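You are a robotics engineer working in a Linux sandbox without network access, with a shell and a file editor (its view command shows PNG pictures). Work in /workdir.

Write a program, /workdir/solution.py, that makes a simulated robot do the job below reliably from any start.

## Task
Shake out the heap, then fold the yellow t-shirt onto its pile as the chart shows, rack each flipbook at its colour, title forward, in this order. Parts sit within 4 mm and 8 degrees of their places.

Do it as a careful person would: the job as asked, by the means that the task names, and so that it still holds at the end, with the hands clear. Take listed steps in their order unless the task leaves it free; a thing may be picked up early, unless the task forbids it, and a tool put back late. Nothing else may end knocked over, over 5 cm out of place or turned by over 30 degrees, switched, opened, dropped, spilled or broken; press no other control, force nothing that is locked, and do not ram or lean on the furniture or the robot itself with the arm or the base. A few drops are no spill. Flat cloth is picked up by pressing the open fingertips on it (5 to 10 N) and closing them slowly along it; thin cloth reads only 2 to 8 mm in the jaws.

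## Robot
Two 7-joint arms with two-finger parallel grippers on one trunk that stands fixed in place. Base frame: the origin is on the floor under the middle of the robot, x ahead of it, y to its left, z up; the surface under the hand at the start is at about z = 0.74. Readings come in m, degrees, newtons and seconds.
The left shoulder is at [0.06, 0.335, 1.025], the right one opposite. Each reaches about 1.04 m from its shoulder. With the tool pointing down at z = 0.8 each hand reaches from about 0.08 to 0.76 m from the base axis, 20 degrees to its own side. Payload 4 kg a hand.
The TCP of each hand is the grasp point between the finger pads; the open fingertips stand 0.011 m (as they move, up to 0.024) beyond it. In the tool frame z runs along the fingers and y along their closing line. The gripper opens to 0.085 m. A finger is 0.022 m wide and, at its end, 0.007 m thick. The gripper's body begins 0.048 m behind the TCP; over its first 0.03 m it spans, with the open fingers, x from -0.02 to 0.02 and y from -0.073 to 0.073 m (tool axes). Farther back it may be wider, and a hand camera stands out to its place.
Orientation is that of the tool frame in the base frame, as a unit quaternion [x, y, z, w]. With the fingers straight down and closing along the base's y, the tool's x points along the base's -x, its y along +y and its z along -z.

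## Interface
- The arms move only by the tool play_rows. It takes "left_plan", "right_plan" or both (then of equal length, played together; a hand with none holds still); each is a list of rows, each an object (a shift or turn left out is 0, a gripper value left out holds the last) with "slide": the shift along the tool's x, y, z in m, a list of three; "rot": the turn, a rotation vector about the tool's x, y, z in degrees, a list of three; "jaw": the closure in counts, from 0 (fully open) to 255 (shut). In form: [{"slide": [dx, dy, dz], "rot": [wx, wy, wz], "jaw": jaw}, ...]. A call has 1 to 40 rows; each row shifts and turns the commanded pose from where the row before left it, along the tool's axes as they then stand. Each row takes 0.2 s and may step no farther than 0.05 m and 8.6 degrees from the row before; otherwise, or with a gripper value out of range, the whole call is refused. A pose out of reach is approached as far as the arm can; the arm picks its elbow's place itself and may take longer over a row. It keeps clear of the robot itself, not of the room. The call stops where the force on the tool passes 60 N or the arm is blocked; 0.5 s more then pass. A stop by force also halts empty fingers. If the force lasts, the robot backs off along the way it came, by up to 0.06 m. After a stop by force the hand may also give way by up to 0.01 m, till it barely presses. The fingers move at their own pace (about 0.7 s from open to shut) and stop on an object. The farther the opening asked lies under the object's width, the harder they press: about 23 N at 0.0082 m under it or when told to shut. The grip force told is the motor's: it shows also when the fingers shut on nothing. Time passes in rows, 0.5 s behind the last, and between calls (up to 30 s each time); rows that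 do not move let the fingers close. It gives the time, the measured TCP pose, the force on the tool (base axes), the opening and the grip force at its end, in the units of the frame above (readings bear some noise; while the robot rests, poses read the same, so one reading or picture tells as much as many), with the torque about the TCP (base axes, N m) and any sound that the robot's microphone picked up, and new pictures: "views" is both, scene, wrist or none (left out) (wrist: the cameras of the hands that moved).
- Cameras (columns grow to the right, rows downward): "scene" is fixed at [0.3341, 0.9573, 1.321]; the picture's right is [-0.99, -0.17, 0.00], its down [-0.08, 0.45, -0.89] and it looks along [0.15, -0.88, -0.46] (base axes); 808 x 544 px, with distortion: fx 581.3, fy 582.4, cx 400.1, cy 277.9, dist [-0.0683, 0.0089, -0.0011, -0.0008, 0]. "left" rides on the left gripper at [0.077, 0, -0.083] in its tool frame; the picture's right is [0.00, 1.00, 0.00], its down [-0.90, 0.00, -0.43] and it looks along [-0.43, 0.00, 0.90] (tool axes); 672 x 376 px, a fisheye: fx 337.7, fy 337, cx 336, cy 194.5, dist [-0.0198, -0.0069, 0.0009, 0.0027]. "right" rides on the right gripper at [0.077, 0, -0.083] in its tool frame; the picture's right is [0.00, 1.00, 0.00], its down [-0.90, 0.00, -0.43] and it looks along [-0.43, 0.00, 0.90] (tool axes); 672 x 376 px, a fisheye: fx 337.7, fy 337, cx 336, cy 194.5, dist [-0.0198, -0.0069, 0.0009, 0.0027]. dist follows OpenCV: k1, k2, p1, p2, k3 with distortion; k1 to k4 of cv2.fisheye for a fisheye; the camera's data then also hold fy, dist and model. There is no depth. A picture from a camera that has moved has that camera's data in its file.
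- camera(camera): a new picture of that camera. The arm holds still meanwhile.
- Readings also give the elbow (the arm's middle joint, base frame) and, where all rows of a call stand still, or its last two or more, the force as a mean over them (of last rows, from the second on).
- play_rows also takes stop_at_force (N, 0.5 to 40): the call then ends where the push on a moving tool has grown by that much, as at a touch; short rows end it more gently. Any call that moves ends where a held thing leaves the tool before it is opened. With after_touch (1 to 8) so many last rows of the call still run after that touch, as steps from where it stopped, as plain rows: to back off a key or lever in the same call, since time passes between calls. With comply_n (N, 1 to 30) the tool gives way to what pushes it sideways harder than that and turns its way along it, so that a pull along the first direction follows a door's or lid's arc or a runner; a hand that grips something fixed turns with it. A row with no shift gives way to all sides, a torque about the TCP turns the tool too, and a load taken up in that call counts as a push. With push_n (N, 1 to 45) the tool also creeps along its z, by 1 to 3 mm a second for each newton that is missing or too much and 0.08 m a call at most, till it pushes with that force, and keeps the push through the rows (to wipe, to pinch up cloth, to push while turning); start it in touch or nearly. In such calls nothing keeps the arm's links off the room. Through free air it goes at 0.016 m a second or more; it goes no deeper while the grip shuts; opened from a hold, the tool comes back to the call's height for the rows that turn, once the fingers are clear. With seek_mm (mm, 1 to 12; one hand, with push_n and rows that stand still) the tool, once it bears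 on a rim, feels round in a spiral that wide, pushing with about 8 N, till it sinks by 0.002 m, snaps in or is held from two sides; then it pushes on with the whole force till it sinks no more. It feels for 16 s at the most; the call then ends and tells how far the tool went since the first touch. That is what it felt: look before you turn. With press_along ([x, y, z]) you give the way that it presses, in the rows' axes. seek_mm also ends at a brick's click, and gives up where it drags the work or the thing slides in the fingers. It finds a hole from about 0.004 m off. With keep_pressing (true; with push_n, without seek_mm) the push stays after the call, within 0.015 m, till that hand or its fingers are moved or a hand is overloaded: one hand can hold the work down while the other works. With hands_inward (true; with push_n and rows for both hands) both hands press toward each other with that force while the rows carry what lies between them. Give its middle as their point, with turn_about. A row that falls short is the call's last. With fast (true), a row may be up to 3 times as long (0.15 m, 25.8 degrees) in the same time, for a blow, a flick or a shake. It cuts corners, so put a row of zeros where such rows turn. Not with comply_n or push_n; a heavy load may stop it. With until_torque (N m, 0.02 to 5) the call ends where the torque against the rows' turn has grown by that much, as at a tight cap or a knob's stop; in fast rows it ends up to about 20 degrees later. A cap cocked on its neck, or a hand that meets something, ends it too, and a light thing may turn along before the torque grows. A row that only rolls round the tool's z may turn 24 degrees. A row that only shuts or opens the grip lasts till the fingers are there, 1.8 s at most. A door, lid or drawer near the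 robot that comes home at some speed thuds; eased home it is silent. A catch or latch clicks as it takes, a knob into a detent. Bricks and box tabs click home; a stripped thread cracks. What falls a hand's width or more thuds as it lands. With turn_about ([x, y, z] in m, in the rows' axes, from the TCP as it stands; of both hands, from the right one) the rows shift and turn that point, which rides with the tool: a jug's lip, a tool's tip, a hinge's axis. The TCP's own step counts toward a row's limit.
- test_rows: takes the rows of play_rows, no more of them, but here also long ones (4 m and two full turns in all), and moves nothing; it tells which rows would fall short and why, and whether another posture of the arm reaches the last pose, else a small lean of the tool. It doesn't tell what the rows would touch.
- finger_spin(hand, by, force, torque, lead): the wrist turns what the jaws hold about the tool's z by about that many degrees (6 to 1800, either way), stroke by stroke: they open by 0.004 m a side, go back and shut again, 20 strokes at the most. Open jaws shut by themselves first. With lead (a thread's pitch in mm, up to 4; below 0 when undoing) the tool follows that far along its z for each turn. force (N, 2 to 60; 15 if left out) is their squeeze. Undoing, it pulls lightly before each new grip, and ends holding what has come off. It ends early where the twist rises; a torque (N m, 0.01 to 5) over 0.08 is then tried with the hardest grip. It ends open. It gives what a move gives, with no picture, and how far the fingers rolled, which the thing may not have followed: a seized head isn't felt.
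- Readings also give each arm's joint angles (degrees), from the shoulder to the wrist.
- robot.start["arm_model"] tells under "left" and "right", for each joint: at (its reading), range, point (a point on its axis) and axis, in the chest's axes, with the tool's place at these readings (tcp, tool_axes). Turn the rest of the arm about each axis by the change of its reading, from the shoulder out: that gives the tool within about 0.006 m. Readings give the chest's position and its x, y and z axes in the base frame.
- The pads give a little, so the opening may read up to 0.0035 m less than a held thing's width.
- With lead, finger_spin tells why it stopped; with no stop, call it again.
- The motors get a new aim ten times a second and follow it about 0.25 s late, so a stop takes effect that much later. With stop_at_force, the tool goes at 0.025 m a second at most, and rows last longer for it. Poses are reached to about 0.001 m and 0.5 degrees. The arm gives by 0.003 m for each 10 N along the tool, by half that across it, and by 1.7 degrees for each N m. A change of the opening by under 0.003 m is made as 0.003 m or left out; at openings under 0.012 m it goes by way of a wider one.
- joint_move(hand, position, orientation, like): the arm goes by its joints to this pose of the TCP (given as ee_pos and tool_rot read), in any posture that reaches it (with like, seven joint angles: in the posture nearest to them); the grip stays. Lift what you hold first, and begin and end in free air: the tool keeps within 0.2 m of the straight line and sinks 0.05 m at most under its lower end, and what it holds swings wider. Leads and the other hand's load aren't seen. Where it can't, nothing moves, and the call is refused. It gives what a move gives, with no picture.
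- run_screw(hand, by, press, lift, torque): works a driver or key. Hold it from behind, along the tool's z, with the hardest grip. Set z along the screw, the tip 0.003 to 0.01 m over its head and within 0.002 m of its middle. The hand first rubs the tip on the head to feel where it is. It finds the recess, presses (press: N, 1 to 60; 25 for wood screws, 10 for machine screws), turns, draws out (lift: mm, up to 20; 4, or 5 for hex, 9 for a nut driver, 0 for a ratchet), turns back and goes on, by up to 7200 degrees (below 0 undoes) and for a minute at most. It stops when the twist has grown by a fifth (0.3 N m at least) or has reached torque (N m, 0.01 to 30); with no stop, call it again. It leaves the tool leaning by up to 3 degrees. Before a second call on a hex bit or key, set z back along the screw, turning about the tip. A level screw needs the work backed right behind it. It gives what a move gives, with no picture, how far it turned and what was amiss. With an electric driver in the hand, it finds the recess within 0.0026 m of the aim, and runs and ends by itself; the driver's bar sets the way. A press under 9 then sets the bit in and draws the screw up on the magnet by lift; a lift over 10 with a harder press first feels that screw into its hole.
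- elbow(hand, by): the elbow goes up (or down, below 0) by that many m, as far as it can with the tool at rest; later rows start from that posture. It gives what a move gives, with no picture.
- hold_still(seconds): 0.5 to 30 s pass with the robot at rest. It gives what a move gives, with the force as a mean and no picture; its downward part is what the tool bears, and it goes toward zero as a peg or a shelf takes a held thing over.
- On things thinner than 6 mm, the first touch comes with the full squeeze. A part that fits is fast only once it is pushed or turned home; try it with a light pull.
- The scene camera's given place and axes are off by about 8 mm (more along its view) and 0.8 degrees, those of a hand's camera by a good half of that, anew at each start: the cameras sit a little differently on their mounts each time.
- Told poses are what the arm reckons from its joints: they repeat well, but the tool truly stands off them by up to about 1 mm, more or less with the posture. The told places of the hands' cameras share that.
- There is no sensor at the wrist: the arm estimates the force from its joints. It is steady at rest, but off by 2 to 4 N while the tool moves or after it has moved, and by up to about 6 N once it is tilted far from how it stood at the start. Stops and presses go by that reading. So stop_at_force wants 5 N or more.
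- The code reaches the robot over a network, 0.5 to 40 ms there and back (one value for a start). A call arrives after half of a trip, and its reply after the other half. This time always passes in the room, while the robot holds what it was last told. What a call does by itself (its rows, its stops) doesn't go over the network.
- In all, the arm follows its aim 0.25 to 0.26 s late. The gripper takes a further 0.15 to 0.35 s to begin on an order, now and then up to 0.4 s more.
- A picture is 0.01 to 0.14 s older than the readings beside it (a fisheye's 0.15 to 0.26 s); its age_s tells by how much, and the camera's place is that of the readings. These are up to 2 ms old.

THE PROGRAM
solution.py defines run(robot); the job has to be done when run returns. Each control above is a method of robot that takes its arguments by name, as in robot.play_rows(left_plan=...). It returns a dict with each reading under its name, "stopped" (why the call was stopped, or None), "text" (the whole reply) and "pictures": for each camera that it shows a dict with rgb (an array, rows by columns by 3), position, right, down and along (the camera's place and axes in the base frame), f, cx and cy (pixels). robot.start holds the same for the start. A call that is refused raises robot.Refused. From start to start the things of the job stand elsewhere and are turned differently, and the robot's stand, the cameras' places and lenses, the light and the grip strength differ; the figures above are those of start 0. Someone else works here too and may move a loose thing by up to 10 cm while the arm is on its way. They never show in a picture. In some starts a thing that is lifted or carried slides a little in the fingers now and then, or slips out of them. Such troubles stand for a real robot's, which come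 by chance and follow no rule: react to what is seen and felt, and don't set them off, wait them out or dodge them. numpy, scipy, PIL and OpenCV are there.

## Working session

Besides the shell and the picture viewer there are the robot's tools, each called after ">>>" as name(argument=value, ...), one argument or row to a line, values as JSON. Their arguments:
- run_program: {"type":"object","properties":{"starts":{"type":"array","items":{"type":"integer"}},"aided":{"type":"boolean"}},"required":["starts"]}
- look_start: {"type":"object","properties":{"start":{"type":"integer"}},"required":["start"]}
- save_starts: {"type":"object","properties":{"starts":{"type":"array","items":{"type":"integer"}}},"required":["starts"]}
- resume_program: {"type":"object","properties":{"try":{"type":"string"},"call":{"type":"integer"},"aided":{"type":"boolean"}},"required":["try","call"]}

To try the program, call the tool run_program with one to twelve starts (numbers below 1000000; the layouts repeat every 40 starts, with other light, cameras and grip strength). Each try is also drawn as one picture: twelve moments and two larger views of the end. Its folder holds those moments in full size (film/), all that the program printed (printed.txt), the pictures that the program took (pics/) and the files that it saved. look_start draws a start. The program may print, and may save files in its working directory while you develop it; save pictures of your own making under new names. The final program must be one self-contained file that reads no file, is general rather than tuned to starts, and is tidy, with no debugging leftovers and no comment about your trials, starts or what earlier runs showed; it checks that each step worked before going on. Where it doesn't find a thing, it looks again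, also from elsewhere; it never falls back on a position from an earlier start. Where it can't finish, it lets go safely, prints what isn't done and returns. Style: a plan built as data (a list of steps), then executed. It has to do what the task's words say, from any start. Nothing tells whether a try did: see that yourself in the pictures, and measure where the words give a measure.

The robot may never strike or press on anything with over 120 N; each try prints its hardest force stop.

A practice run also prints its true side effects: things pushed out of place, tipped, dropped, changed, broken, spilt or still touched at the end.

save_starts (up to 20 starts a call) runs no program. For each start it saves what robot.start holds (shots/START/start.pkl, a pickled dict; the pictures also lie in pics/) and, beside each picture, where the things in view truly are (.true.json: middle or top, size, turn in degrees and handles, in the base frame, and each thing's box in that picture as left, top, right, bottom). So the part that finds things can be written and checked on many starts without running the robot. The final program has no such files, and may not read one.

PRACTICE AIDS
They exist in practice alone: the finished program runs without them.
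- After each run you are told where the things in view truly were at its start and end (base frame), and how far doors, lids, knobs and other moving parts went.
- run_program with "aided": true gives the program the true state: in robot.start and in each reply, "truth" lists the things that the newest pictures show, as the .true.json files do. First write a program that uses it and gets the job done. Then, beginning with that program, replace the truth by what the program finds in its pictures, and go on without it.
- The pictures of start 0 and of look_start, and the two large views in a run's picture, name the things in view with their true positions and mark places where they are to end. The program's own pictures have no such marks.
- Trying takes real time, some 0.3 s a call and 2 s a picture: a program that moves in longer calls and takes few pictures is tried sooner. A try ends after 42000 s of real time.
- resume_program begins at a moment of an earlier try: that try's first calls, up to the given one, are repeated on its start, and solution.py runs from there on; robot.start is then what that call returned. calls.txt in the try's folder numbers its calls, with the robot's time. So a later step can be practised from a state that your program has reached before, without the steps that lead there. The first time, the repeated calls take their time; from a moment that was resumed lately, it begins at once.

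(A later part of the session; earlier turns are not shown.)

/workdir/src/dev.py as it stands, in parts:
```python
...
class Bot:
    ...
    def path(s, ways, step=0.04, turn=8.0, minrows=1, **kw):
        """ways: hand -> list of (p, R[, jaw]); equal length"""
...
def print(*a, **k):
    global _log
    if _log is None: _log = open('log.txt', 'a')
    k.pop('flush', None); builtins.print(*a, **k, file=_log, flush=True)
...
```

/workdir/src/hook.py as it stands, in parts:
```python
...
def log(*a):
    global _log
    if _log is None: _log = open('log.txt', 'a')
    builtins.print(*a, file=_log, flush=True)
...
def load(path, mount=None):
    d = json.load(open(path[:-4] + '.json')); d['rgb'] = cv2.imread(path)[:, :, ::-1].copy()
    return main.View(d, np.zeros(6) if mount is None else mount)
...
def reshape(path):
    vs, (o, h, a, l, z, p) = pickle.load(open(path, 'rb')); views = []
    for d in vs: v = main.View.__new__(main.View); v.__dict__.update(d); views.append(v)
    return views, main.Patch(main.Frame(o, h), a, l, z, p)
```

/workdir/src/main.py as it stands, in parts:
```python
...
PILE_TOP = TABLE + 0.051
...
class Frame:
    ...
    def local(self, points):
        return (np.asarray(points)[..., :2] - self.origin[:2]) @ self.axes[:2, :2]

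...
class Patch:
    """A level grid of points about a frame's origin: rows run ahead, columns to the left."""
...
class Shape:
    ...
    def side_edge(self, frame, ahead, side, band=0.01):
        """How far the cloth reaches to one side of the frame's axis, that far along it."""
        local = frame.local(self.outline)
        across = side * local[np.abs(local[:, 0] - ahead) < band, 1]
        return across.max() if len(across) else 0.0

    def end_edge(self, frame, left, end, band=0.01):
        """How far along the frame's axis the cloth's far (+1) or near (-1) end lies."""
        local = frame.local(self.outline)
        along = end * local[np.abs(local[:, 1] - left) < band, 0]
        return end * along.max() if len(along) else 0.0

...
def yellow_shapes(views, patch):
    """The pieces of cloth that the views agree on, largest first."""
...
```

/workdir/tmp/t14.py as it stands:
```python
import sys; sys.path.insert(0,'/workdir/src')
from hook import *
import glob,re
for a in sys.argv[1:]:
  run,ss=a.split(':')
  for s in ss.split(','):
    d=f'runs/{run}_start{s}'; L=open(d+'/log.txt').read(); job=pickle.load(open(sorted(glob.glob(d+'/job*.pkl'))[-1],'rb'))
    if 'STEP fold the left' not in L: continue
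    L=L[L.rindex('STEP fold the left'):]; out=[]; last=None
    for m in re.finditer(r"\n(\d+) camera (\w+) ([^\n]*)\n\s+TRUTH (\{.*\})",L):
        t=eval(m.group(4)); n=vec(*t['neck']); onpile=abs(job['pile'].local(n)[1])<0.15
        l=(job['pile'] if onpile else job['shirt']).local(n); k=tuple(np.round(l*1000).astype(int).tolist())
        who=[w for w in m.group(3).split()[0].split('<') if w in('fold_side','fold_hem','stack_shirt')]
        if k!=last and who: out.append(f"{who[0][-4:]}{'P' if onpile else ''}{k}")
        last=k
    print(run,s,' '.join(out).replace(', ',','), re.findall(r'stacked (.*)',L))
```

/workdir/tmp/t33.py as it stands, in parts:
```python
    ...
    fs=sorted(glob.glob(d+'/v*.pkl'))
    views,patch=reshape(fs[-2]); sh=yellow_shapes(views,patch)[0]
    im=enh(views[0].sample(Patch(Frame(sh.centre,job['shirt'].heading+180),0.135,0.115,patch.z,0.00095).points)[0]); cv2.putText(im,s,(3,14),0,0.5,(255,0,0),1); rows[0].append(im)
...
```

>>> run_program(
  starts=[136,137,150,155,140,151,154,139,135,128,157,122],
  aided=true,
)

```text
start 136: the program ran to its end; ended at 495 s after 297 calls; force stops 0; side effects: none; picture: runs/030_start136/film.png
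truly, at the start (base frame, m): yellow t-shirt middle [0.779, -0.39, 0.774], its own corners (two of the hem, then the upper outer ends) [[0.845, -0.409, 0.742], [0.792, -0.393, 0.741], [0.779, -0.292, 0.741], [0.813, -0.485, 0.745]], the middle of its top edge [0.693, -0.359, 0.742], 21% lying open; pocket flipbook middle [0.415, 0.263, 0.801], turned -90.0 degrees; pocket flipbook middle [0.47, 0.347, 0.801], turned -90.0 degrees; pocket flipbook middle [0.36, 0.263, 0.801], turned -90.0 degrees; pocket flipbook middle [0.47, 0.263, 0.801], turned -90.0 degrees; pocket flipbook middle [0.36, 0.347, 0.801], turned -90.0 degrees; pocket flipbook middle [0.415, 0.347, 0.801], turned -90.0 degrees; sales rack board middle [0.495, 0.305, 0.75], turned -90.0 degrees; sales rack middle [0.583, 0.305, 0.781], turned -90.0 degrees
truly, at the end (base frame, m): yellow t-shirt middle [0.483, -0.465, 0.806], its own corners (two of the hem, then the upper outer ends) [[0.545, -0.451, 0.802], [0.561, -0.474, 0.806], [0.527, -0.528, 0.793], [0.489, -0.413, 0.806]], the middle of its top edge [0.599, -0.459, 0.797], 26% lying open; pocket flipbook middle [0.548, 0.343, 0.809], turned -90.0 degrees; pocket flipbook middle [0.547, 0.267, 0.809], turned -90.0 degrees; pocket flipbook middle [0.591, 0.343, 0.829], turned -90.0 degrees; pocket flipbook middle [0.592, 0.267, 0.829], turned -90.0 degrees; pocket flipbook middle [0.635, 0.344, 0.849], turned -90.0 degrees; pocket flipbook middle [0.635, 0.268, 0.849], turned -90.0 degrees; sales rack middle [0.583, 0.305, 0.781], turned -90.0 degrees; folded yellow t-shirt middle [0.505, -0.461, 0.78], turned -84.0 degrees; sales rack board middle [0.495, 0.305, 0.75], turned -90.0 degrees; folded yellow t-shirt middle [0.517, -0.453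, 0.759], turned -86.0 degrees; shirt pile board middle [0.51, -0.456, 0.744], turned -85.0 degrees

start 137: the program ran to its end; ended at 507 s after 299 calls; force stops 0; side effects: none; picture: runs/030_start137/film.png
truly, at the start (base frame, m): yellow t-shirt middle [0.831, -0.361, 0.774], its own corners (two of the hem, then the upper outer ends) [[0.899, -0.347, 0.742], [0.844, -0.357, 0.741], [0.785, -0.274, 0.741], [0.906, -0.429, 0.745]], the middle of its top edge [0.741, -0.373, 0.742], 21% lying open; pocket flipbook middle [0.415, 0.263, 0.801], turned -90.0 degrees; pocket flipbook middle [0.47, 0.347, 0.801], turned -90.0 degrees; pocket flipbook middle [0.36, 0.263, 0.801], turned -90.0 degrees; pocket flipbook middle [0.47, 0.263, 0.801], turned -90.0 degrees; pocket flipbook middle [0.36, 0.347, 0.801], turned -90.0 degrees; pocket flipbook middle [0.415, 0.347, 0.801], turned -90.0 degrees; folded yellow t-shirt middle [0.506, -0.405, 0.78], turned -88.0 degrees; folded yellow t-shirt middle [0.516, -0.4, 0.759], turned -91.0 degrees; shirt pile board middle [0.511, -0.4, 0.744], turned -89.0 degrees; sales rack board middle [0.495, 0.305, 0.75], turned -90.0 degrees; sales rack middle [0.583, 0.305, 0.781], turned -90.0 degrees
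truly, at the end (base frame, m): yellow t-shirt middle [0.494, -0.404, 0.804], its own corners (two of the hem, then the upper outer ends) [[0.566, -0.388, 0.795], [0.561, -0.43, 0.798], [0.501, -0.44, 0.803], [0.542, -0.341, 0.806]], the middle of its top edge [0.618, -0.408, 0.792], 28% lying open; pocket flipbook middle [0.547, 0.343, 0.809], turned -90.0 degrees; pocket flipbook middle [0.547, 0.267, 0.809], turned -90.0 degrees; pocket flipbook middle [0.591, 0.342, 0.829], turned -90.0 degrees; pocket flipbook middle [0.591, 0.266, 0.829], turned -90.0 degrees; pocket flipbook middle [0.634, 0.343, 0.849], turned -90.0 degrees; pocket flipbook middle [0.635, 0.267, 0.849], turned -90.0 degrees; sales rack middle [0.583, 0.305, 0.781], turned -90.0 degrees; folded yellow t-shirt middle [0.506, -0.405, 0.78], turned -88.0 degrees; sales rack board middle [0.495, 0.305, 0.75], turned -90.0 degrees; folded yellow t-shirt middle [0.516, -0.4, 0.759], turned -91.0 degrees; shirt pile board middle [0.511, -0.4, 0.744], turned -89.0 degrees

start 150: the program ran to its end; ended at 521 s after 296 calls; force stops 0; side effects: none; picture: runs/030_start150/film.png
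truly, at the start (base frame, m): yellow t-shirt middle [0.743, -0.407, 0.774], its own corners (two of the hem, then the upper outer ends) [[0.808, -0.382, 0.742], [0.755, -0.402, 0.741], [0.683, -0.33, 0.741], [0.828, -0.462, 0.745]], the middle of its top edge [0.656, -0.435, 0.742], 21% lying open; pocket flipbook middle [0.365, 0.213, 0.801], turned -90.0 degrees; pocket flipbook middle [0.42, 0.297, 0.801], turned -90.0 degrees; pocket flipbook middle [0.31, 0.213, 0.801], turned -90.0 degrees; pocket flipbook middle [0.42, 0.213, 0.801], turned -90.0 degrees; pocket flipbook middle [0.31, 0.297, 0.801], turned -90.0 degrees; pocket flipbook middle [0.365, 0.297, 0.801], turned -90.0 degrees; sales rack middle [0.533, 0.255, 0.781], turned -90.0 degrees; sales rack board middle [0.445, 0.255, 0.75], turned -90.0 degrees; folded yellow t-shirt middle [0.444, -0.491, 0.78], turned -97.0 degrees
truly, at the end (base frame, m): yellow t-shirt middle [0.422, -0.484, 0.804], its own corners (two of the hem, then the upper outer ends) [[0.477, -0.474, 0.797], [0.492, -0.487, 0.793], [0.458, -0.528, 0.802], [0.485, -0.44, 0.791]], the middle of its top edge [0.544, -0.516, 0.792], 28% lying open; pocket flipbook middle [0.498, 0.293, 0.809], turned -90.0 degrees; pocket flipbook middle [0.497, 0.218, 0.809], turned -90.0 degrees; pocket flipbook middle [0.541, 0.294, 0.829], turned -90.0 degrees; pocket flipbook middle [0.541, 0.217, 0.829], turned -90.0 degrees; pocket flipbook middle [0.584, 0.293, 0.849], turned -90.0 degrees; pocket flipbook middle [0.585, 0.218, 0.849], turned -90.0 degrees; sales rack middle [0.533, 0.255, 0.781], turned -90.0 degrees; folded yellow t-shirt middle [0.444, -0.491, 0.78], turned -97.0 degrees; sales rack board middle [0.445, 0.255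, 0.75], turned -90.0 degrees; folded yellow t-shirt middle [0.454, -0.495, 0.759], turned -100.0 degrees; shirt pile board middle [0.449, -0.487, 0.744], turned -98.0 degrees

start 155: the program ran to its end; ended at 511 s after 300 calls; force stops 0; side effects: none; picture: runs/030_start155/film.png
truly, at the start (base frame, m): yellow t-shirt middle [0.893, -0.229, 0.774], its own corners (two of the hem, then the upper outer ends) [[0.963, -0.228, 0.742], [0.907, -0.227, 0.741], [0.865, -0.135, 0.741], [0.953, -0.31, 0.745]], the middle of its top edge [0.802, -0.223, 0.742], 21% lying open; pocket flipbook middle [0.465, 0.363, 0.801], turned -90.0 degrees; pocket flipbook middle [0.52, 0.447, 0.801], turned -90.0 degrees; pocket flipbook middle [0.41, 0.363, 0.801], turned -90.0 degrees; pocket flipbook middle [0.52, 0.363, 0.801], turned -90.0 degrees; pocket flipbook middle [0.41, 0.447, 0.801], turned -90.0 degrees; pocket flipbook middle [0.465, 0.447, 0.801], turned -90.0 degrees; sales rack board middle [0.545, 0.405, 0.75], turned -90.0 degrees; sales rack middle [0.633, 0.405, 0.781], turned -90.0 degrees; folded yellow t-shirt middle [0.53, -0.366, 0.78], turned -90.0 degrees; folded yellow t-shirt middle [0.54, -0.364, 0.759], turned -93.0 degrees; shirt pile board middle [0.535, -0.362, 0.744], turned -91.0 degrees
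truly, at the end (base frame, m): yellow t-shirt middle [0.518, -0.366, 0.804], its own corners (two of the hem, then the upper outer ends) [[0.61, -0.291, 0.792], [0.56, -0.436, 0.795], [0.527, -0.384, 0.796], [0.55, -0.311, 0.809]], the middle of its top edge [0.639, -0.39, 0.792], 30% lying open; pocket flipbook middle [0.598, 0.442, 0.809], turned -90.0 degrees; pocket flipbook middle [0.598, 0.366, 0.809], turned -90.0 degrees; pocket flipbook middle [0.642, 0.443, 0.829], turned -89.0 degrees; pocket flipbook middle [0.642, 0.366, 0.829], turned -90.0 degrees; pocket flipbook middle [0.686, 0.443, 0.849], turned -90.0 degrees; pocket flipbook middle [0.685, 0.366, 0.849], turned -91.0 degrees; sales rack middle [0.634, 0.405, 0.781], turned -90.0 degrees; folded yellow t-shirt middle [0.53, -0.366, 0.78], turned -90.0 degrees; sales rack board middle [0.545, 0.405, 0.75], turned -90.0 degrees; folded yellow t-shirt middle [0.54, -0.364, 0.759], turned -93.0 degrees; shirt pile board middle [0.535, -0.362, 0.744], turned -91.0 degrees

start 140: the program ran to its end; ended at 484 s after 293 calls; force stops 0; side effects: none; picture: runs/030_start140/film.png
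truly, at the start (base frame, m): yellow t-shirt middle [0.916, -0.438, 0.774], its own corners (two of the hem, then the upper outer ends) [[0.98, -0.411, 0.742], [0.928, -0.432, 0.741], [0.853, -0.363, 0.741], [1.004, -0.49, 0.745]], the middle of its top edge [0.831, -0.47, 0.742], 21% lying open; pocket flipbook middle [0.515, 0.163, 0.801], turned -90.0 degrees; pocket flipbook middle [0.57, 0.247, 0.801], turned -90.0 degrees; pocket flipbook middle [0.46, 0.163, 0.801], turned -90.0 degrees; pocket flipbook middle [0.57, 0.163, 0.801], turned -90.0 degrees; pocket flipbook middle [0.46, 0.247, 0.801], turned -90.0 degrees; pocket flipbook middle [0.515, 0.247, 0.801], turned -90.0 degrees; sales rack board middle [0.595, 0.205, 0.75], turned -90.0 degrees; sales rack middle [0.683, 0.205, 0.781], turned -90.0 degrees
truly, at the end (base frame, m): yellow t-shirt middle [0.599, -0.509, 0.804], its own corners (two of the hem, then the upper outer ends) [[0.671, -0.492, 0.797], [0.685, -0.563, 0.794], [0.658, -0.573, 0.802], [0.621, -0.453, 0.804]], the middle of its top edge [0.713, -0.503, 0.792], 27% lying open; pocket flipbook middle [0.648, 0.244, 0.809], turned -90.0 degrees; pocket flipbook middle [0.648, 0.168, 0.809], turned -90.0 degrees; pocket flipbook middle [0.692, 0.244, 0.829], turned -90.0 degrees; pocket flipbook middle [0.692, 0.167, 0.829], turned -90.0 degrees; pocket flipbook middle [0.735, 0.243, 0.849], turned -90.0 degrees; pocket flipbook middle [0.735, 0.168, 0.849], turned -90.0 degrees; sales rack middle [0.683, 0.205, 0.781], turned -90.0 degrees; folded yellow t-shirt middle [0.614, -0.504, 0.78], turned -87.0 degrees; sales rack board middle [0.595, 0.205, 0.75], turned -90.0 degrees; folded yellow t-shirt middle [0.625, -0.499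, 0.759], turned -90.0 degrees; shirt pile board middle [0.619, -0.499, 0.744], turned -88.0 degrees

start 151: the program ran to its end; ended at 495 s after 299 calls; force stops 0; side effects: none; picture: runs/030_start151/film.png
truly, at the start (base frame, m): yellow t-shirt middle [0.935, -0.409, 0.774], its own corners (two of the hem, then the upper outer ends) [[1.003, -0.42, 0.742], [0.948, -0.411, 0.741], [0.922, -0.312, 0.741], [0.981, -0.499, 0.745]], the middle of its top edge [0.846, -0.39, 0.742], 21% lying open; pocket flipbook middle [0.515, 0.213, 0.801], turned -90.0 degrees; pocket flipbook middle [0.57, 0.297, 0.801], turned -90.0 degrees; pocket flipbook middle [0.46, 0.213, 0.801], turned -90.0 degrees; pocket flipbook middle [0.57, 0.213, 0.801], turned -90.0 degrees; pocket flipbook middle [0.46, 0.297, 0.801], turned -90.0 degrees; pocket flipbook middle [0.515, 0.297, 0.801], turned -90.0 degrees; sales rack board middle [0.595, 0.255, 0.75], turned -90.0 degrees; sales rack middle [0.683, 0.255, 0.781], turned -90.0 degrees
truly, at the end (base frame, m): yellow t-shirt middle [0.564, -0.505, 0.805], its own corners (two of the hem, then the upper outer ends) [[0.635, -0.474, 0.792], [0.628, -0.532, 0.796], [0.583, -0.539, 0.807], [0.582, -0.45, 0.812]], the middle of its top edge [0.681, -0.519, 0.792], 27% lying open; pocket flipbook middle [0.648, 0.294, 0.809], turned -90.0 degrees; pocket flipbook middle [0.648, 0.218, 0.809], turned -90.0 degrees; pocket flipbook middle [0.692, 0.293, 0.829], turned -90.0 degrees; pocket flipbook middle [0.691, 0.216, 0.829], turned -90.0 degrees; pocket flipbook middle [0.736, 0.294, 0.849], turned -90.0 degrees; pocket flipbook middle [0.736, 0.217, 0.849], turned -90.0 degrees; sales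 rack middle [0.683, 0.255, 0.781], turned -90.0 degrees; folded yellow t-shirt middle [0.583, -0.5, 0.78], turned -92.0 degrees; sales rack board middle [0.595, 0.255, 0.75], turned -90.0 degrees; folded yellow t-shirt middle [0.593, -0.499, 0.759], turned -94.0 degrees; shirt pile board middle [0.589, -0.496, 0.744], turned -93.0 degrees; folding chart middle [1.03, 0.083, 0.873], turned -103.0 degrees

start 154: the program ran to its end; ended at 568 s after 328 calls; force stops 0; side effects: none; picture: runs/030_start154/film.png
truly, at the start (base frame, m): yellow t-shirt middle [0.711, -0.451, 0.774], its own corners (two of the hem, then the upper outer ends) [[0.78, -0.449, 0.742], [0.724, -0.45, 0.741], [0.68, -0.358, 0.741], [0.773, -0.531, 0.745]], the middle of its top edge [0.619, -0.449, 0.742], 21% lying open; pocket flipbook middle [0.365, 0.113, 0.801], turned -90.0 degrees; pocket flipbook middle [0.42, 0.197, 0.801], turned -90.0 degrees; pocket flipbook middle [0.31, 0.113, 0.801], turned -90.0 degrees; pocket flipbook middle [0.42, 0.113, 0.801], turned -90.0 degrees; pocket flipbook middle [0.31, 0.197, 0.801], turned -90.0 degrees; pocket flipbook middle [0.365, 0.197, 0.801], turned -90.0 degrees; sales rack middle [0.533, 0.155, 0.781], turned -90.0 degrees; sales rack board middle [0.445, 0.155, 0.75], turned -90.0 degrees; folded yellow t-shirt middle [0.436, -0.595, 0.78], turned -88.0 degrees; folded yellow t-shirt middle [0.446, -0.59, 0.759], turned -90.0 degrees; shirt pile board middle [0.441, -0.59, 0.744], turned -89.0 degrees
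truly, at the end (base frame, m): yellow t-shirt middle [0.419, -0.596, 0.805], its own corners (two of the hem, then the upper outer ends) [[0.48, -0.579, 0.796], [0.498, -0.618, 0.797], [0.433, -0.615, 0.806], [0.448, -0.555, 0.803]], the middle of its top edge [0.542, -0.598, 0.792], 28% lying open; pocket flipbook middle [0.497, 0.194, 0.809], turned -89.0 degrees; pocket flipbook middle [0.497, 0.118, 0.809], turned -89.0 degrees; pocket flipbook middle [0.54, 0.193, 0.829], turned -90.0 degrees; pocket flipbook middle [0.541, 0.117, 0.829], turned -90.0 degrees; pocket flipbook middle [0.585, 0.193, 0.849], turned -90.0 degrees; pocket flipbook middle [0.585, 0.117, 0.849], turned -91.0 degrees; sales rack middle [0.533, 0.155, 0.781], turned -90.0 degrees; folded yellow t-shirt middle [0.436, -0.595, 0.78], turned -88.0 degrees; sales rack board middle [0.445, 0.155, 0.75], turned -90.0 degrees; folded yellow t-shirt middle [0.446, -0.59, 0.759], turned -90.0 degrees; shirt pile board middle [0.441, -0.59, 0.744], turned -89.0 degrees

start 139: the program ran to its end; ended at 488 s after 294 calls; force stops 0; side effects: none; picture: runs/030_start139/film.png
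truly, at the start (base frame, m): yellow t-shirt middle [0.85, -0.476, 0.774], its own corners (two of the hem, then the upper outer ends) [[0.919, -0.485, 0.742], [0.863, -0.477, 0.741], [0.834, -0.379, 0.741], [0.899, -0.565, 0.745]], the middle of its top edge [0.76, -0.459, 0.742], 21% lying open; pocket flipbook middle [0.465, 0.163, 0.801], turned -90.0 degrees; pocket flipbook middle [0.52, 0.247, 0.801], turned -90.0 degrees; pocket flipbook middle [0.41, 0.163, 0.801], turned -90.0 degrees; pocket flipbook middle [0.52, 0.163, 0.801], turned -90.0 degrees; pocket flipbook middle [0.41, 0.247, 0.801], turned -90.0 degrees; pocket flipbook middle [0.465, 0.247, 0.801], turned -90.0 degrees; sales rack board middle [0.545, 0.205, 0.75], turned -90.0 degrees; sales rack middle [0.633, 0.205, 0.781], turned -90.0 degrees
truly, at the end (base frame, m): yellow t-shirt middle [0.527, -0.504, 0.804], its own corners (two of the hem, then the upper outer ends) [[0.603, -0.471, 0.8], [0.585, -0.565, 0.799], [0.553, -0.531, 0.801], [0.555, -0.448, 0.807]], the middle of its top edge [0.645, -0.532, 0.792], 29% lying open; pocket flipbook middle [0.598, 0.243, 0.809], turned -90.0 degrees; pocket flipbook middle [0.597, 0.168, 0.809], turned -91.0 degrees; pocket flipbook middle [0.641, 0.244, 0.829], turned -91.0 degrees; pocket flipbook middle [0.641, 0.167, 0.829], turned -90.0 degrees; pocket flipbook middle [0.686, 0.244, 0.849], turned -90.0 degrees; pocket flipbook middle [0.684, 0.167, 0.849], turned -90.0 degrees; sales rack middle [0.633, 0.205, 0.781], turned -90.0 degrees; folded yellow t-shirt middle [0.536, -0.508, 0.78], turned -96.0 degrees; sales rack board middle [0.545, 0.205, 0.75], turned -90.0 degrees; folded yellow t-shirt middle [0.546, -0.511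, 0.759], turned -99.0 degrees; shirt pile board middle [0.542, -0.504, 0.744], turned -97.0 degrees

start 135: the program ran to its end; ended at 519 s after 302 calls; force stops 0; side effects: none; picture: runs/030_start135/film.png
truly, at the start (base frame, m): yellow t-shirt middle [0.896, -0.317, 0.774], its own corners (two of the hem, then the upper outer ends) [[0.964, -0.328, 0.742], [0.909, -0.319, 0.741], [0.883, -0.22, 0.741], [0.942, -0.407, 0.745]], the middle of its top edge [0.807, -0.297, 0.742], 21% lying open; pocket flipbook middle [0.515, 0.263, 0.801], turned -90.0 degrees; pocket flipbook middle [0.57, 0.347, 0.801], turned -90.0 degrees; pocket flipbook middle [0.46, 0.263, 0.801], turned -90.0 degrees; pocket flipbook middle [0.57, 0.263, 0.801], turned -90.0 degrees; pocket flipbook middle [0.46, 0.347, 0.801], turned -90.0 degrees; pocket flipbook middle [0.515, 0.347, 0.801], turned -90.0 degrees; sales rack board middle [0.595, 0.305, 0.75], turned -90.0 degrees; sales rack middle [0.683, 0.305, 0.781], turned -90.0 degrees
truly, at the end (base frame, m): yellow t-shirt middle [0.577, -0.454, 0.805], its own corners (two of the hem, then the upper outer ends) [[0.648, -0.433, 0.796], [0.623, -0.516, 0.796], [0.587, -0.484, 0.806], [0.6, -0.396, 0.804]], the middle of its top edge [0.705, -0.467, 0.794], 27% lying open; pocket flipbook middle [0.648, 0.343, 0.809], turned -90.0 degrees; pocket flipbook middle [0.648, 0.267, 0.809], turned -90.0 degrees; pocket flipbook middle [0.691, 0.344, 0.829], turned -90.0 degrees; pocket flipbook middle [0.691, 0.267, 0.829], turned -90.0 degrees; pocket flipbook middle [0.735, 0.344, 0.849], turned -90.0 degrees; pocket flipbook middle [0.736, 0.268, 0.849], turned -90.0 degrees; sales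 rack middle [0.683, 0.305, 0.781], turned -90.0 degrees; folded yellow t-shirt middle [0.597, -0.458, 0.78], turned -95.0 degrees; sales rack board middle [0.595, 0.305, 0.75], turned -90.0 degrees; folded yellow t-shirt middle [0.607, -0.459, 0.759], turned -97.0 degrees; shirt pile board middle [0.603, -0.454, 0.744], turned -96.0 degrees

start 128: the program ran to its end; ended at 544 s after 314 calls; force stops 0; side effects: none; picture: runs/030_start128/film.png
truly, at the start (base frame, m): yellow t-shirt middle [0.772, -0.417, 0.774], its own corners (two of the hem, then the upper outer ends) [[0.836, -0.391, 0.742], [0.784, -0.411, 0.741], [0.711, -0.34, 0.741], [0.858, -0.471, 0.745]], the middle of its top edge [0.685, -0.445, 0.742], 21% lying open; pocket flipbook middle [0.365, 0.213, 0.801], turned -90.0 degrees; pocket flipbook middle [0.42, 0.297, 0.801], turned -90.0 degrees; pocket flipbook middle [0.31, 0.213, 0.801], turned -90.0 degrees; pocket flipbook middle [0.42, 0.213, 0.801], turned -90.0 degrees; pocket flipbook middle [0.31, 0.297, 0.801], turned -90.0 degrees; pocket flipbook middle [0.365, 0.297, 0.801], turned -90.0 degrees; sales rack middle [0.533, 0.255, 0.781], turned -90.0 degrees; sales rack board middle [0.445, 0.255, 0.75], turned -90.0 degrees; folded yellow t-shirt middle [0.425, -0.449, 0.78], turned -83.0 degrees; folded yellow t-shirt middle [0.436, -0.44, 0.759], turned -85.0 degrees
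truly, at the end (base frame, m): yellow t-shirt middle [0.4, -0.456, 0.805], its own corners (two of the hem, then the upper outer ends) [[0.475, -0.411, 0.794], [0.459, -0.508, 0.796], [0.422, -0.505, 0.805], [0.435, -0.431, 0.801]], the middle of its top edge [0.527, -0.415, 0.792], 27% lying open; pocket flipbook middle [0.497, 0.293, 0.809], turned -90.0 degrees; pocket flipbook middle [0.497, 0.217, 0.809], turned -90.0 degrees; pocket flipbook middle [0.541, 0.294, 0.829], turned -90.0 degrees; pocket flipbook middle [0.541, 0.216, 0.829], turned -90.0 degrees; pocket flipbook middle [0.585, 0.293, 0.849], turned -90.0 degrees; pocket flipbook middle [0.585, 0.216, 0.849], turned -90.0 degrees; sales rack middle [0.533, 0.255, 0.781], turned -90.0 degrees; folded yellow t-shirt middle [0.425, -0.449, 0.78], turned -83.0 degrees; sales rack board middle [0.445, 0.255, 0.75], turned -90.0 degrees; folded yellow t-shirt middle [0.436, -0.44, 0.759], turned -85.0 degrees; shirt pile board middle [0.429, -0.444, 0.744], turned -84.0 degrees

start 157: the program ran to its end; ended at 624 s after 346 calls; force stops 0; side effects: none; picture: runs/030_start157/film.png
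truly, at the start (base frame, m): yellow t-shirt middle [0.724, 0.074, 0.774], its own corners (two of the hem, then the upper outer ends) [[0.79, 0.093, 0.742], [0.736, 0.079, 0.741], [0.671, 0.157, 0.741], [0.803, 0.012, 0.745]], the middle of its top edge [0.634, 0.054, 0.742], 21% lying open; pocket flipbook middle [0.315, 0.663, 0.801], turned -90.0 degrees; pocket flipbook middle [0.37, 0.747, 0.801], turned -90.0 degrees; pocket flipbook middle [0.26, 0.663, 0.801], turned -90.0 degrees; pocket flipbook middle [0.37, 0.663, 0.801], turned -90.0 degrees; pocket flipbook middle [0.26, 0.747, 0.801], turned -90.0 degrees; pocket flipbook middle [0.315, 0.747, 0.801], turned -90.0 degrees; folded yellow t-shirt middle [0.37, 0.005, 0.78], turned -91.0 degrees; folded yellow t-shirt middle [0.38, 0.008, 0.759], turned -93.0 degrees; shirt pile board middle [0.376, 0.01, 0.744], turned -92.0 degrees; sales rack board middle [0.395, 0.705, 0.75], turned -90.0 degrees; sales rack middle [0.483, 0.705, 0.781], turned -90.0 degrees
truly, at the end (base frame, m): yellow t-shirt middle [0.357, 0.004, 0.805], its own corners (two of the hem, then the upper outer ends) [[0.421, 0.005, 0.793], [0.424, -0.01, 0.796], [0.405, -0.055, 0.793], [0.385, 0.082, 0.801]], the middle of its top edge [0.479, -0.005, 0.792], 27% lying open; pocket flipbook middle [0.448, 0.742, 0.809], turned -90.0 degrees; pocket flipbook middle [0.448, 0.667, 0.809], turned -90.0 degrees; pocket flipbook middle [0.491, 0.743, 0.829], turned -90.0 degrees; pocket flipbook middle [0.492, 0.667, 0.829], turned -89.0 degrees; pocket flipbook middle [0.535, 0.744, 0.849], turned -90.0 degrees; pocket flipbook middle [0.535, 0.666, 0.849], turned -90.0 degrees; sales rack middle [0.483, 0.705, 0.781], turned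 -90.0 degrees; folded yellow t-shirt middle [0.37, 0.005, 0.78], turned -91.0 degrees; sales rack board middle [0.395, 0.705, 0.75], turned -90.0 degrees; folded yellow t-shirt middle [0.38, 0.008, 0.759], turned -93.0 degrees; shirt pile board middle [0.376, 0.01, 0.744], turned -92.0 degrees

start 122: the program ran to its end; ended at 531 s after 296 calls; force stops 0; side effects: none; picture: runs/030_start122/film.png
truly, at the start (base frame, m): yellow t-shirt middle [0.696, -0.458, 0.774], its own corners (two of the hem, then the upper outer ends) [[0.765, -0.451, 0.742], [0.709, -0.456, 0.741], [0.659, -0.367, 0.741], [0.763, -0.534, 0.745]], the middle of its top edge [0.604, -0.461, 0.742], 21% lying open; pocket flipbook middle [0.315, 0.163, 0.801], turned -90.0 degrees; pocket flipbook middle [0.37, 0.247, 0.801], turned -90.0 degrees; pocket flipbook middle [0.26, 0.163, 0.801], turned -90.0 degrees; pocket flipbook middle [0.37, 0.163, 0.801], turned -90.0 degrees; pocket flipbook middle [0.26, 0.247, 0.801], turned -90.0 degrees; pocket flipbook middle [0.315, 0.247, 0.801], turned -90.0 degrees; sales rack middle [0.483, 0.205, 0.781], turned -90.0 degrees; sales rack board middle [0.395, 0.205, 0.75], turned -90.0 degrees; folding chart middle [0.864, -0.068, 0.873], turned -93.0 degrees
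truly, at the end (base frame, m): yellow t-shirt middle [0.341, -0.537, 0.804], its own corners (two of the hem, then the upper outer ends) [[0.403, -0.519, 0.794], [0.397, -0.615, 0.807], [0.346, -0.567, 0.797], [0.387, -0.464, 0.8]], the middle of its top edge [0.466, -0.546, 0.792], 29% lying open; pocket flipbook middle [0.448, 0.243, 0.809], turned -90.0 degrees; pocket flipbook middle [0.448, 0.167, 0.809], turned -90.0 degrees; pocket flipbook middle [0.491, 0.243, 0.829], turned -90.0 degrees; pocket flipbook middle [0.492, 0.166, 0.829], turned -90.0 degrees; pocket flipbook middle [0.536, 0.243, 0.849], turned -90.0 degrees; pocket flipbook middle [0.536, 0.166, 0.849], turned -90.0 degrees; sales rack middle [0.483, 0.205, 0.781], turned -90.0 degrees; folded yellow t-shirt middle [0.359, -0.539, 0.78], turned -90.0 degrees; sales rack board middle [0.395, 0.205, 0.75], turned -90.0 degrees; folded yellow t-shirt middle [0.369, -0.537, 0.759], turned -93.0 degrees; shirt pile board middle [0.365, -0.535, 0.744], turned -92.0 degrees
```

```bash
cd /workdir; S=136,137,150,155,140,151,154,139,135,128,157,122; for s in ${S//,/ }; do echo "== $s $(grep -h '^Trouble\|^UNDONE\|Error' runs/030_start$s/log.txt | tr '\n' ';') $(grep -c '^lay' runs/030_start$s/log.txt) lays $(grep -c '^edges' runs/030_start$s/log.txt) edges; $(grep -h '^packet' runs/030_start$s/log.txt | awk '{printf "%.3f %.3f", $(NF-2), $(NF-1)}') $(grep -h '^stacked' runs/030_start$s/log.txt) $(grep TRUTH runs/030_start$s/log.txt | tail -1 | grep -o "'top_z': [0-9.]*")"; done; python3 tmp/t14.py 030:$S | sed 's/side([^)]*) //g' | cut -c1-200; cat > /tmp/fix.py <<'EOF'
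s=open('/workdir/tmp/t33.py').read()
s=s.replace("views,patch=reshape(fs[-2]); sh","views,patch=reshape(fs[-2]); sh")
EOF
python3 tmp/t33.py 030 $S 6
```

```text
== 136 UNDONE []; 1 lays 2 edges; 0.209 0.166 stacked [-0.127 -0.094] [0.111 0.085] 'top_z': 0.83
== 137 UNDONE []; 1 lays 2 edges; 0.212 0.179 stacked [-0.117 -0.096] [0.119 0.094] 'top_z': 0.826
== 150 UNDONE []; 1 lays 2 edges; 0.218 0.172 stacked [-0.124 -0.09 ] [0.116 0.092] 'top_z': 0.828
== 155 UNDONE []; 1 lays 2 edges; 0.210 0.180 stacked [-0.127 -0.111] [0.121 0.097] 'top_z': 0.828
== 140 UNDONE []; 1 lays 2 edges; 0.216 0.168 stacked [-0.123 -0.109] [0.111 0.088] 'top_z': 0.825
== 151 UNDONE []; 1 lays 2 edges; 0.216 0.166 stacked [-0.124 -0.105] [0.11  0.085] 'top_z': 0.827
== 154 UNDONE []; 3 lays 2 edges; 0.214 0.188 stacked [-0.121 -0.099] [0.115 0.089] 'top_z': 0.831
== 139 UNDONE []; 1 lays 2 edges; 0.212 0.180 stacked [-0.112 -0.095] [0.121 0.108] 'top_z': 0.826
== 135 UNDONE []; 1 lays 2 edges; 0.212 0.166 stacked [-0.122 -0.085] [0.116 0.091] 'top_z': 0.826
== 128 UNDONE []; 2 lays 2 edges; 0.226 0.167 stacked [-0.131 -0.085] [0.119 0.085] 'top_z': 0.829
== 157 Trouble at 'rack the book of pocket 4': stopped in row 4 (left hand): the held thing left the tool; the commanded pose is now the measured one;UNDONE []; 1 lays 2 edges; 0.212 0.172 stacked [-0.116 -0.095] [0.118 0.085] 'top_z': 0.827
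== 122 UNDONE []; 1 lays 2 edges; 0.215 0.178 stacked [-0.121 -0.096] [0.117 0.095] 'top_z': 0.828
030 136 _hem(3,0) hirt(10,-5) hirtP(173,7) hirtP(90,-7) ['[-0.127 -0.094] [0.111 0.085]']
030 137 _hem(6,-1) hirt(17,-8) hirtP(135,5) hirtP(112,-8) ['[-0.117 -0.096] [0.119 0.094]']
030 150 _hem(8,1) hirt(17,-1) hirtP(172,-1) hirtP(101,-12) ['[-0.124 -0.09 ] [0.116 0.092]']
030 155 _hem(5,1) _hem(6,0) hirt(13,5) hirtP(153,-9) hirtP(105,-23) ['[-0.127 -0.111] [0.121 0.097]']
030 140 _hem(8,0) hirt(16,-1) hirtP(187,-1) hirtP(96,-9) ['[-0.123 -0.109] [0.111 0.088]']
030 151 _hem(4,2) _hem(5,1) hirt(14,-5) hirtP(185,-2) hirtP(95,-22) ['[-0.124 -0.105] [0.11  0.085]']
030 154 _hem(5,-1) _hem(6,-2) hirt(15,-2) hirtP(168,-13) hirtP(100,-10) ['[-0.121 -0.099] [0.115 0.089]']
030 139 _hem(3,-1) hirt(12,0) hirtP(168,-8) hirtP(104,-14) ['[-0.112 -0.095] [0.121 0.108]']
030 135 _hem(6,1) hirt(16,0) hirtP(165,15) hirtP(103,-1) ['[-0.122 -0.085] [0.116 0.091]']
030 128 _hem(5,3) _hem(6,2) hirt(15,2) hirtP(163,14) hirtP(102,18) ['[-0.131 -0.085] [0.119 0.085]']
030 157 _hem(7,1) hirt(16,9) hirtP(150,-4) hirtP(104,-2) ['[-0.116 -0.095] [0.118 0.085]']
030 122 _hem(4,-1) hirt(14,-3) hirtP(147,0) hirtP(103,-9) ['[-0.121 -0.096] [0.117 0.095]']
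```

View /workdir/tmp/m.png

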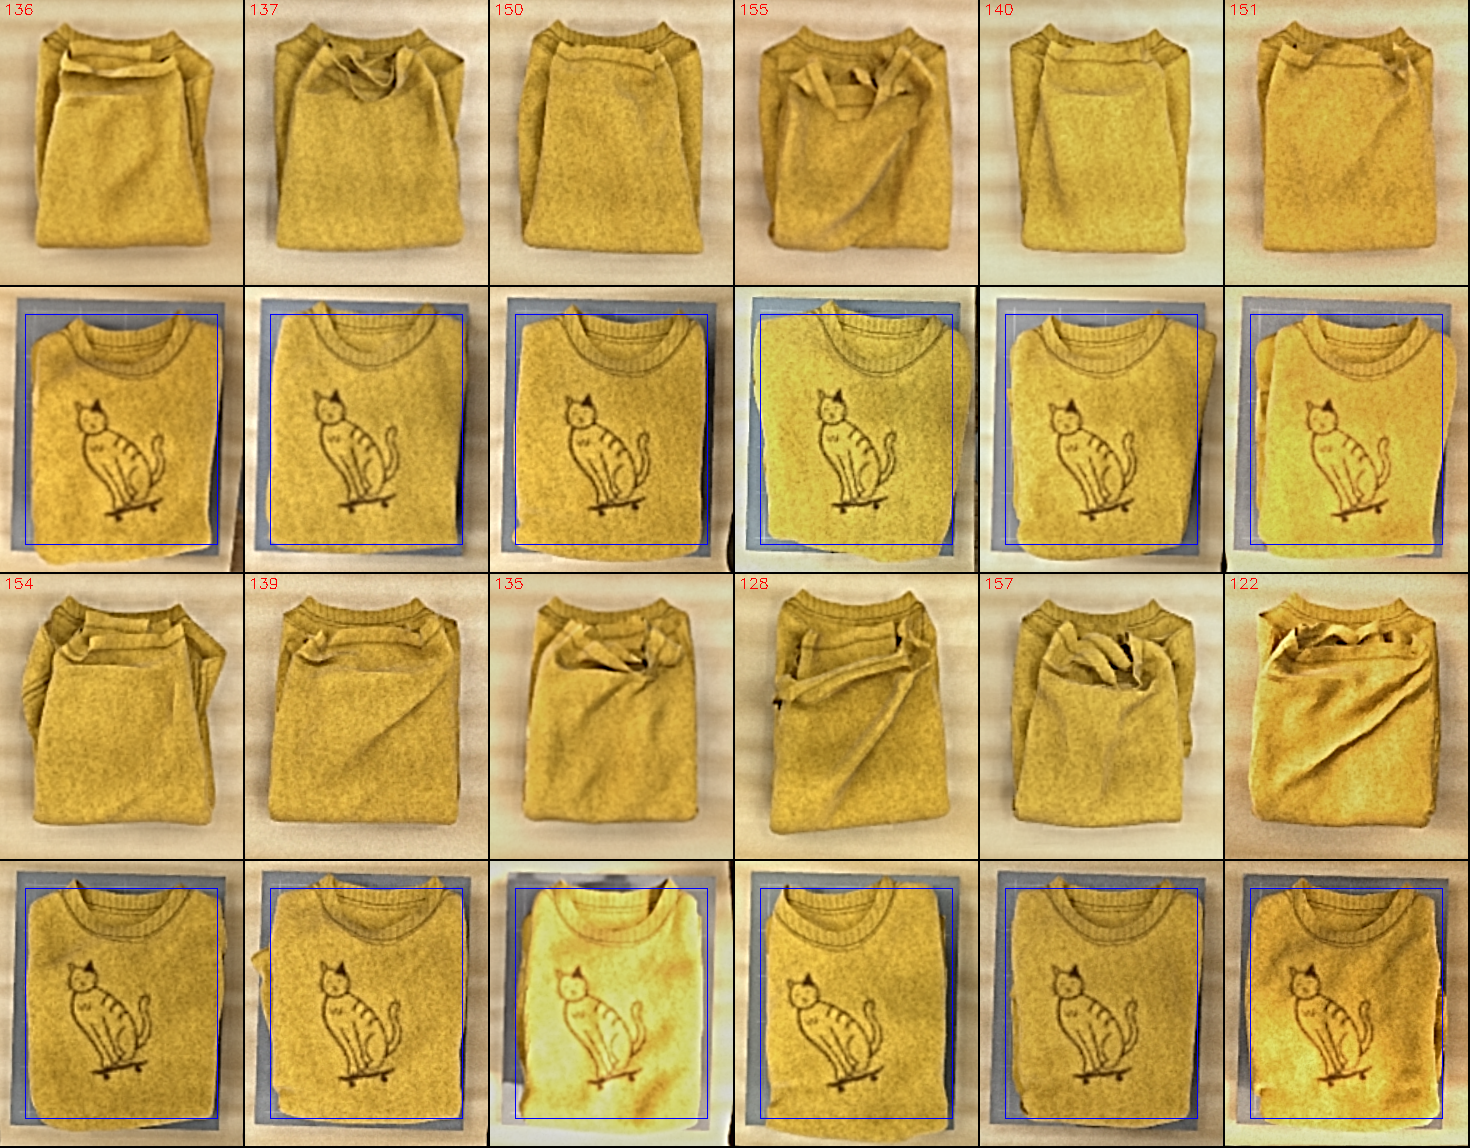

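```bash
cd /workdir && cat > tmp/t34.py <<'EOF'
"""final measures in the pile's frame: run:starts"""
import sys; sys.path.insert(0,'/workdir/src')
from hook import *
import glob,re
R=[];E=[];P=[];Q=[]
for a in sys.argv[1:]:
  run,ss=a.split(':')
  for s in (ss.split(',') if ss else [d.split('start')[1] for d in sorted(glob.glob(f'runs/{run}_start*'))]):
    d=f'runs/{run}_start{s}'; L=open(d+'/log.txt').read(); job=pickle.load(open(sorted(glob.glob(d+'/job*.pkl'))[-1],'rb'))
    if '\nstacked' not in L: continue
    pile=job['pile']; T=[eval(m) for m in re.findall(r"TRUTH (\{.*\})",L)]
    line=''
    if T:
        t=T[-1]; c=pile.local(np.array(t['corners']))
        c=np.array([c[(c@w).argmax()] for w in ((1,1),(1,-1),(-1,1),(-1,-1))]); r=np.r_[c.ravel(),pile.local(t['neck']),t['top_z']-PILE_TOP]*1000; R.append(r)
        line='FL %4.0f %4.0f FR %4.0f %4.0f NL %4.0f %4.0f NR %4.0f %4.0f neck %4.0f %4.0f top %2.0f'%tuple(r)
    fs=sorted(glob.glob(d+'/v*.pkl')); views,patch=reshape(fs[-1]); sh=yellow_shapes(views,Patch(pile,0.17,0.16,PILE_TOP+0.016,0.001))[0]
    e=[sh.side_edge(pile,at,side)*1000 for side in (1,-1) for at in (0.085,0.045,0,-0.045,-0.09)]+[sh.end_edge(pile,l,-1)*1000 for l in (0.055,0,-0.055)]; E.append(e)
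    views,patch=reshape(fs[-2]); pk=yellow_shapes(views,patch)[0]; f=job['shirt']
    p=[pk.side_edge(f,at,side)*1000 for side in (1,-1) for at in (0.025,0.065,0.11,0.155,0.195)]+[pk.end_edge(f,l,1)*1000 for l in (0.055,0,-0.055)]; P.append(p)
    print(run,s,line,'|',' '.join('%3.0f'%x for x in e),'| pk',' '.join('%3.0f'%x for x in p))
for A in (R,E,P):
    if A: print(np.round(np.mean(A,0)).astype(int),np.round(np.std(A,0)).astype(int))
EOF
python3 tmp/t34.py 026: 030:; grep -h "^edges\|^side grips" runs/030_start*/log.txt | paste - - - - | cut -c1-230
```

```text
026 51 FL  107   63 FR  104  -81 NL -105   80 NR -108  -77 neck  104  -17 top 35 |  82  88  81  83  82  82  83  83  82  80 -108 -114 -112 | pk  78  84  87  88  91  63  68  69  73  74 203 203 204
026 54 FL   82   97 FR   99  -98 NL -123   69 NR -108  -75 neck  104   10 top 33 |  90  95  92  89  85  97  98  95  86  82 -123 -122 -120 | pk  89  89  90  89  88  71  74  77  77  74 209 210 211
026 60 FL  107   63 FR   88 -108 NL  -97   85 NR -107  -84 neck  104  -25 top 34 |  83  94  90  84  87 105 105  97  91  86 -115 -116 -112 | pk  94  96 104  97  96  80  81  82  79  79 211 210 209
026 64 FL   97   80 FR  118  -74 NL -107   78 NR -107  -82 neck  112   -7 top 37 |  84  85  83  85  82  84  84  84  84  83 -113 -120 -116 | pk  77  81  84  86  87  73  77  84  84  83 208 211 211
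026 65 FL  106   81 FR  100  -94 NL -108   82 NR -106  -82 neck  112   -7 top 40 |  83  88  89  88  88  94  92  90  85  83 -117 -117 -112 | pk  84  86  88  86  86  80  82  82  82  86 217 217 217
026 71 FL  117   65 FR  102  -95 NL -105   81 NR -108  -77 neck  113  -12 top 35 |  82  90  87  82  80  94  92  89  81  79 -114 -116 -114 | pk  71  73  75  75  79  84  82  80  80  82 216 218 215
026 73 FL   96   97 FR   98  -80 NL -116   79 NR -109  -86 neck  102    7 top 35 |  92  96  96  91  85  83  83  85  82  88 -120 -121 -119 | pk  86  87  87  82  81  84  89  90  92  95 211 210 211
026 74 FL  110  102 FR  117  -77 NL -111   85 NR -102  -83 neck  120   32 top 33 | 100  99  95  93  86  82  83  98  98  82 -115 -113 -106 | pk  77  81  86  88  90  79  82  86  88  90 217 214 214
026 77 FL  103   96 FR  106  -97 NL -113   69 NR -105  -77 neck  113   18 top 32 |  92  89  84  83  80  98  98  95  86  79 -116 -117 -114 | pk  75  77  75  70  72  88  88  90  89  86 220 224 224
030 122 FL  105   81 FR  101  -85 NL -107   77 NR -110  -83 neck  107   -8 top 37 |  87  91  93  91  87  81  87  94  93  86 -115 -119 -117 | pk  84  87  88  87  84  83  81  86  91  90 213 213 210
030 128 FL  116   68 FR  110  -71 NL -115   86 NR -112  -83 neck  108   20 top 38 |  83  84  82  83  82  82  83  82  82  84 -123 -128 -127 | pk  75  78  82  85  87  73  75  76  77  79 214 220 224
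030 135 FL  110   68 FR  102  -80 NL -112   78 NR -111  -75 neck  109   -1 top 35 |  83  84  90  88  85  77  84  82  78  80 -113 -119 -119 | pk  78  82  83  85  84  70  72  77  79  82 210 211 209
030 136 FL   86   75 FR   99  -97 NL -112   75 NR -109  -83 neck   94  -11 top 39 |  83  83  82  82  82  93  92  88  82  83 -126 -123 -116 | pk  90  88  83  86  89  72  75  75  74  75 201 204 203
030 137 FL  110   79 FR  104  -97 NL  -98   86 NR -104  -83 neck  114   -8 top 35 |  82  87  88  91  92  93  95  89  85  84 -114 -116 -111 | pk  93  91  87  87  93  83  85  83  83  83 205 207 207
030 139 FL  103   84 FR  103  -94 NL -101   83 NR -109  -87 neck  110  -15 top 35 |  85 107  98  87  82  92  94  92  87  89 -108 -111 -111 | pk  89  91  91  90  90  77  81  83  88  90 211 210 208
030 140 FL   97   75 FR   93 -113 NL -108   70 NR -106  -73 neck  102   -5 top 34 |  83  87  83  81  78 108 105  95  87  81 -121 -121 -114 | pk  82  83  82  80  79  86  83  80  77  75 210 210 207
030 150 FL   99   85 FR  104  -84 NL -103   89 NR -111  -78 neck  104  -13 top 37 |  82  85  89  89  91  88  89  87  84  84 -118 -123 -122 | pk  84  86  86  84  86  76  84  86  86  82 216 214 210
030 151 FL   92   67 FR   93  -97 NL -107   79 NR -114  -80 neck   99  -18 top 36 |  83  84  84  83  82 102 103  97  87  81 -122 -122 -119 | pk  82  81  83  85  86  83  84  80  78  78 209 211 211
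030 154 FL   94   87 FR  101  -94 NL -112   66 NR -106  -83 neck  107   -9 top 40 |  85  85  88  86  84  95  97  96  89  87 -119 -118 -110 | pk  85  93  80  84  86  83  95  92  84  84 209 207 210
030 155 FL  104   94 FR   97 -103 NL  -99   81 NR -121  -73 neck  110  -24 top 37 |  95  96  88  86  82 106 109 108  97  89 -109 -121 -124 | pk  84  87  88  88  87  90  91  90  86  83 204 205 205
030 157 FL  109   80 FR  101  -96 NL  -98   76 NR -105  -78 neck  111  -10 top 36 |  81  82  84  82  79  94  94  90  85  82 -109 -114 -113 | pk  86  89  83  79  76  78  81  83  83  82 206 210 207
[ 102   80  102  -91 -107   79 -108  -80  108   -5   36] [ 9 12  7 11  6  6  4  4  6 14  2]
[  86   89   88   86   84   92   93   91   86   83 -116 -119 -116] [5 6 5 4 4 9 8 6 5 3 5 4 5]
[ 83  85  85  85  86  79  82  82  82  82 211 212 211] [6 5 6 5 6 7 6 6 5 6 5 5 5]
side grips [(-22.97632173302222, 20), (20.80891155387405, 15)]	edges 1 0.168 [0.089 0.091 0.084 0.068 0.061] 0.091	side grips [(20.292608553055732, 11), (-19.707391446944268, 33)]	edges -1 0.194 [0.083 0.084 0.084 0.074 0.061] 0.0
side grips [(-17.451228659297627, 20), (22.548771340702373, 15)]	edges 1 0.191 [0.079 0.081 0.083 0.078 0.067] 0.083	side grips [(21.678568302310286, 20), (-18.321431697689714, 29)]	edges -1 0.184 [0.076 0.078 0.081 0.07  0.057] 0
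side grips [(-20.55037664179462, 20), (19.44962335820538, 38)]	edges 1 0.186 [0.081 0.083 0.081 0.065 0.048] 0.083	side grips [(18.53226364922623, 20), (-37.46773635077377, 50)]	edges -1 0.187 [0.074 0.076 0.079 0.068 0.052] 0.081
side grips [(-21.158024349875223, 20), (18.841975650124777, 19)]	edges 1 0.182 [0.091 0.087 0.085 0.061 0.044] 0.094	side grips [(18.202224399011158, 20), (-21.797775600988842, 34)]	edges -1 0.182 [0.076 0.077 0.072 0.065 0.052] 0
side grips [(-20.6424538263845, 20), (19.3575461736155, 21)]	edges 1 0.171 [0.093 0.09  0.085 0.071 0.05 ] 0.095	side grips [(19.100341629403466, 20), (-20.899658370596534, 33)]	edges -1 0.188 [0.091 0.086 0.08  0.069 0.055] 0.091
side grips [(-19.979299820565984, 20), (20.020700179434016, 20)]	edges 1 0.179 [0.09  0.088 0.081 0.064 0.05 ] 0.091	side grips [(19.356798516539207, 20), (-36.64320148346079, 55)]	edges -1 0.194 [0.084 0.088 0.09  0.09  0.08 ] 0.
side grips [(-21.559276920964027, 20), (18.440723079035973, 29)]	edges 1 0.175 [0.085 0.081 0.08  0.068 0.054] 0.086	side grips [(-47.683811289986906, 40), (7.897035792521455, 25)]	edges -1 0.188 [0.088 0.082 0.075 0.068 0.059] 0.
side grips [(-19.759882440094707, 20), (20.240117559905293, 15)]	edges 1 0.179 [0.089 0.087 0.086 0.068 0.055] 0.089	side grips [(19.686412482987013, 18), (-20.313587517012987, 34)]	edges -1 0.196 [0.087 0.087 0.081 0.071 0.057] 0
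side grips [(-21.35798387861437, 20), (18.64201612138563, 32)]	edges 1 0.184 [0.083 0.082 0.086 0.077 0.067] 0.087	side grips [(-45.79965201974999, 40), (7.71124792153866, 25)]	edges -1 0.207 [0.086 0.08  0.076 0.07  0.062] 0.088
side grips [(-20.347342135038915, 20), (19.652657864961085, 15)]	edges 1 0.17 [0.094 0.082 0.081 0.059 0.047] 0.096	side grips [(18.919623477176334, 20), (-29.080376522823666, 47)]	edges -1 0.202 [0.098 0.089 0.079 0.07  0.064] 0.
side grips [(-19.09537607188279, 20), (28.90462392811721, 41)]	edges 1 0.182 [0.085 0.085 0.078 0.067 0.053] 0.087	side grips [(20.334133911861016, 20), (-19.665866088138984, 28)]	edges -1 0.205 [0.094 0.091 0.091 0.084 0.077] 0.0
side grips [(70.95360349315168, 49), (-10.539692937071683, 25)]	edges 1 0.185 [0.093 0.084 0.067 0.061 0.048] 0.093	side grips [(40.176775873467214, 20), (-20.58150967549444, 15)]	edges -1 0.188 [0.085 0.086 0.089 0.083 0.068] 0.0
```

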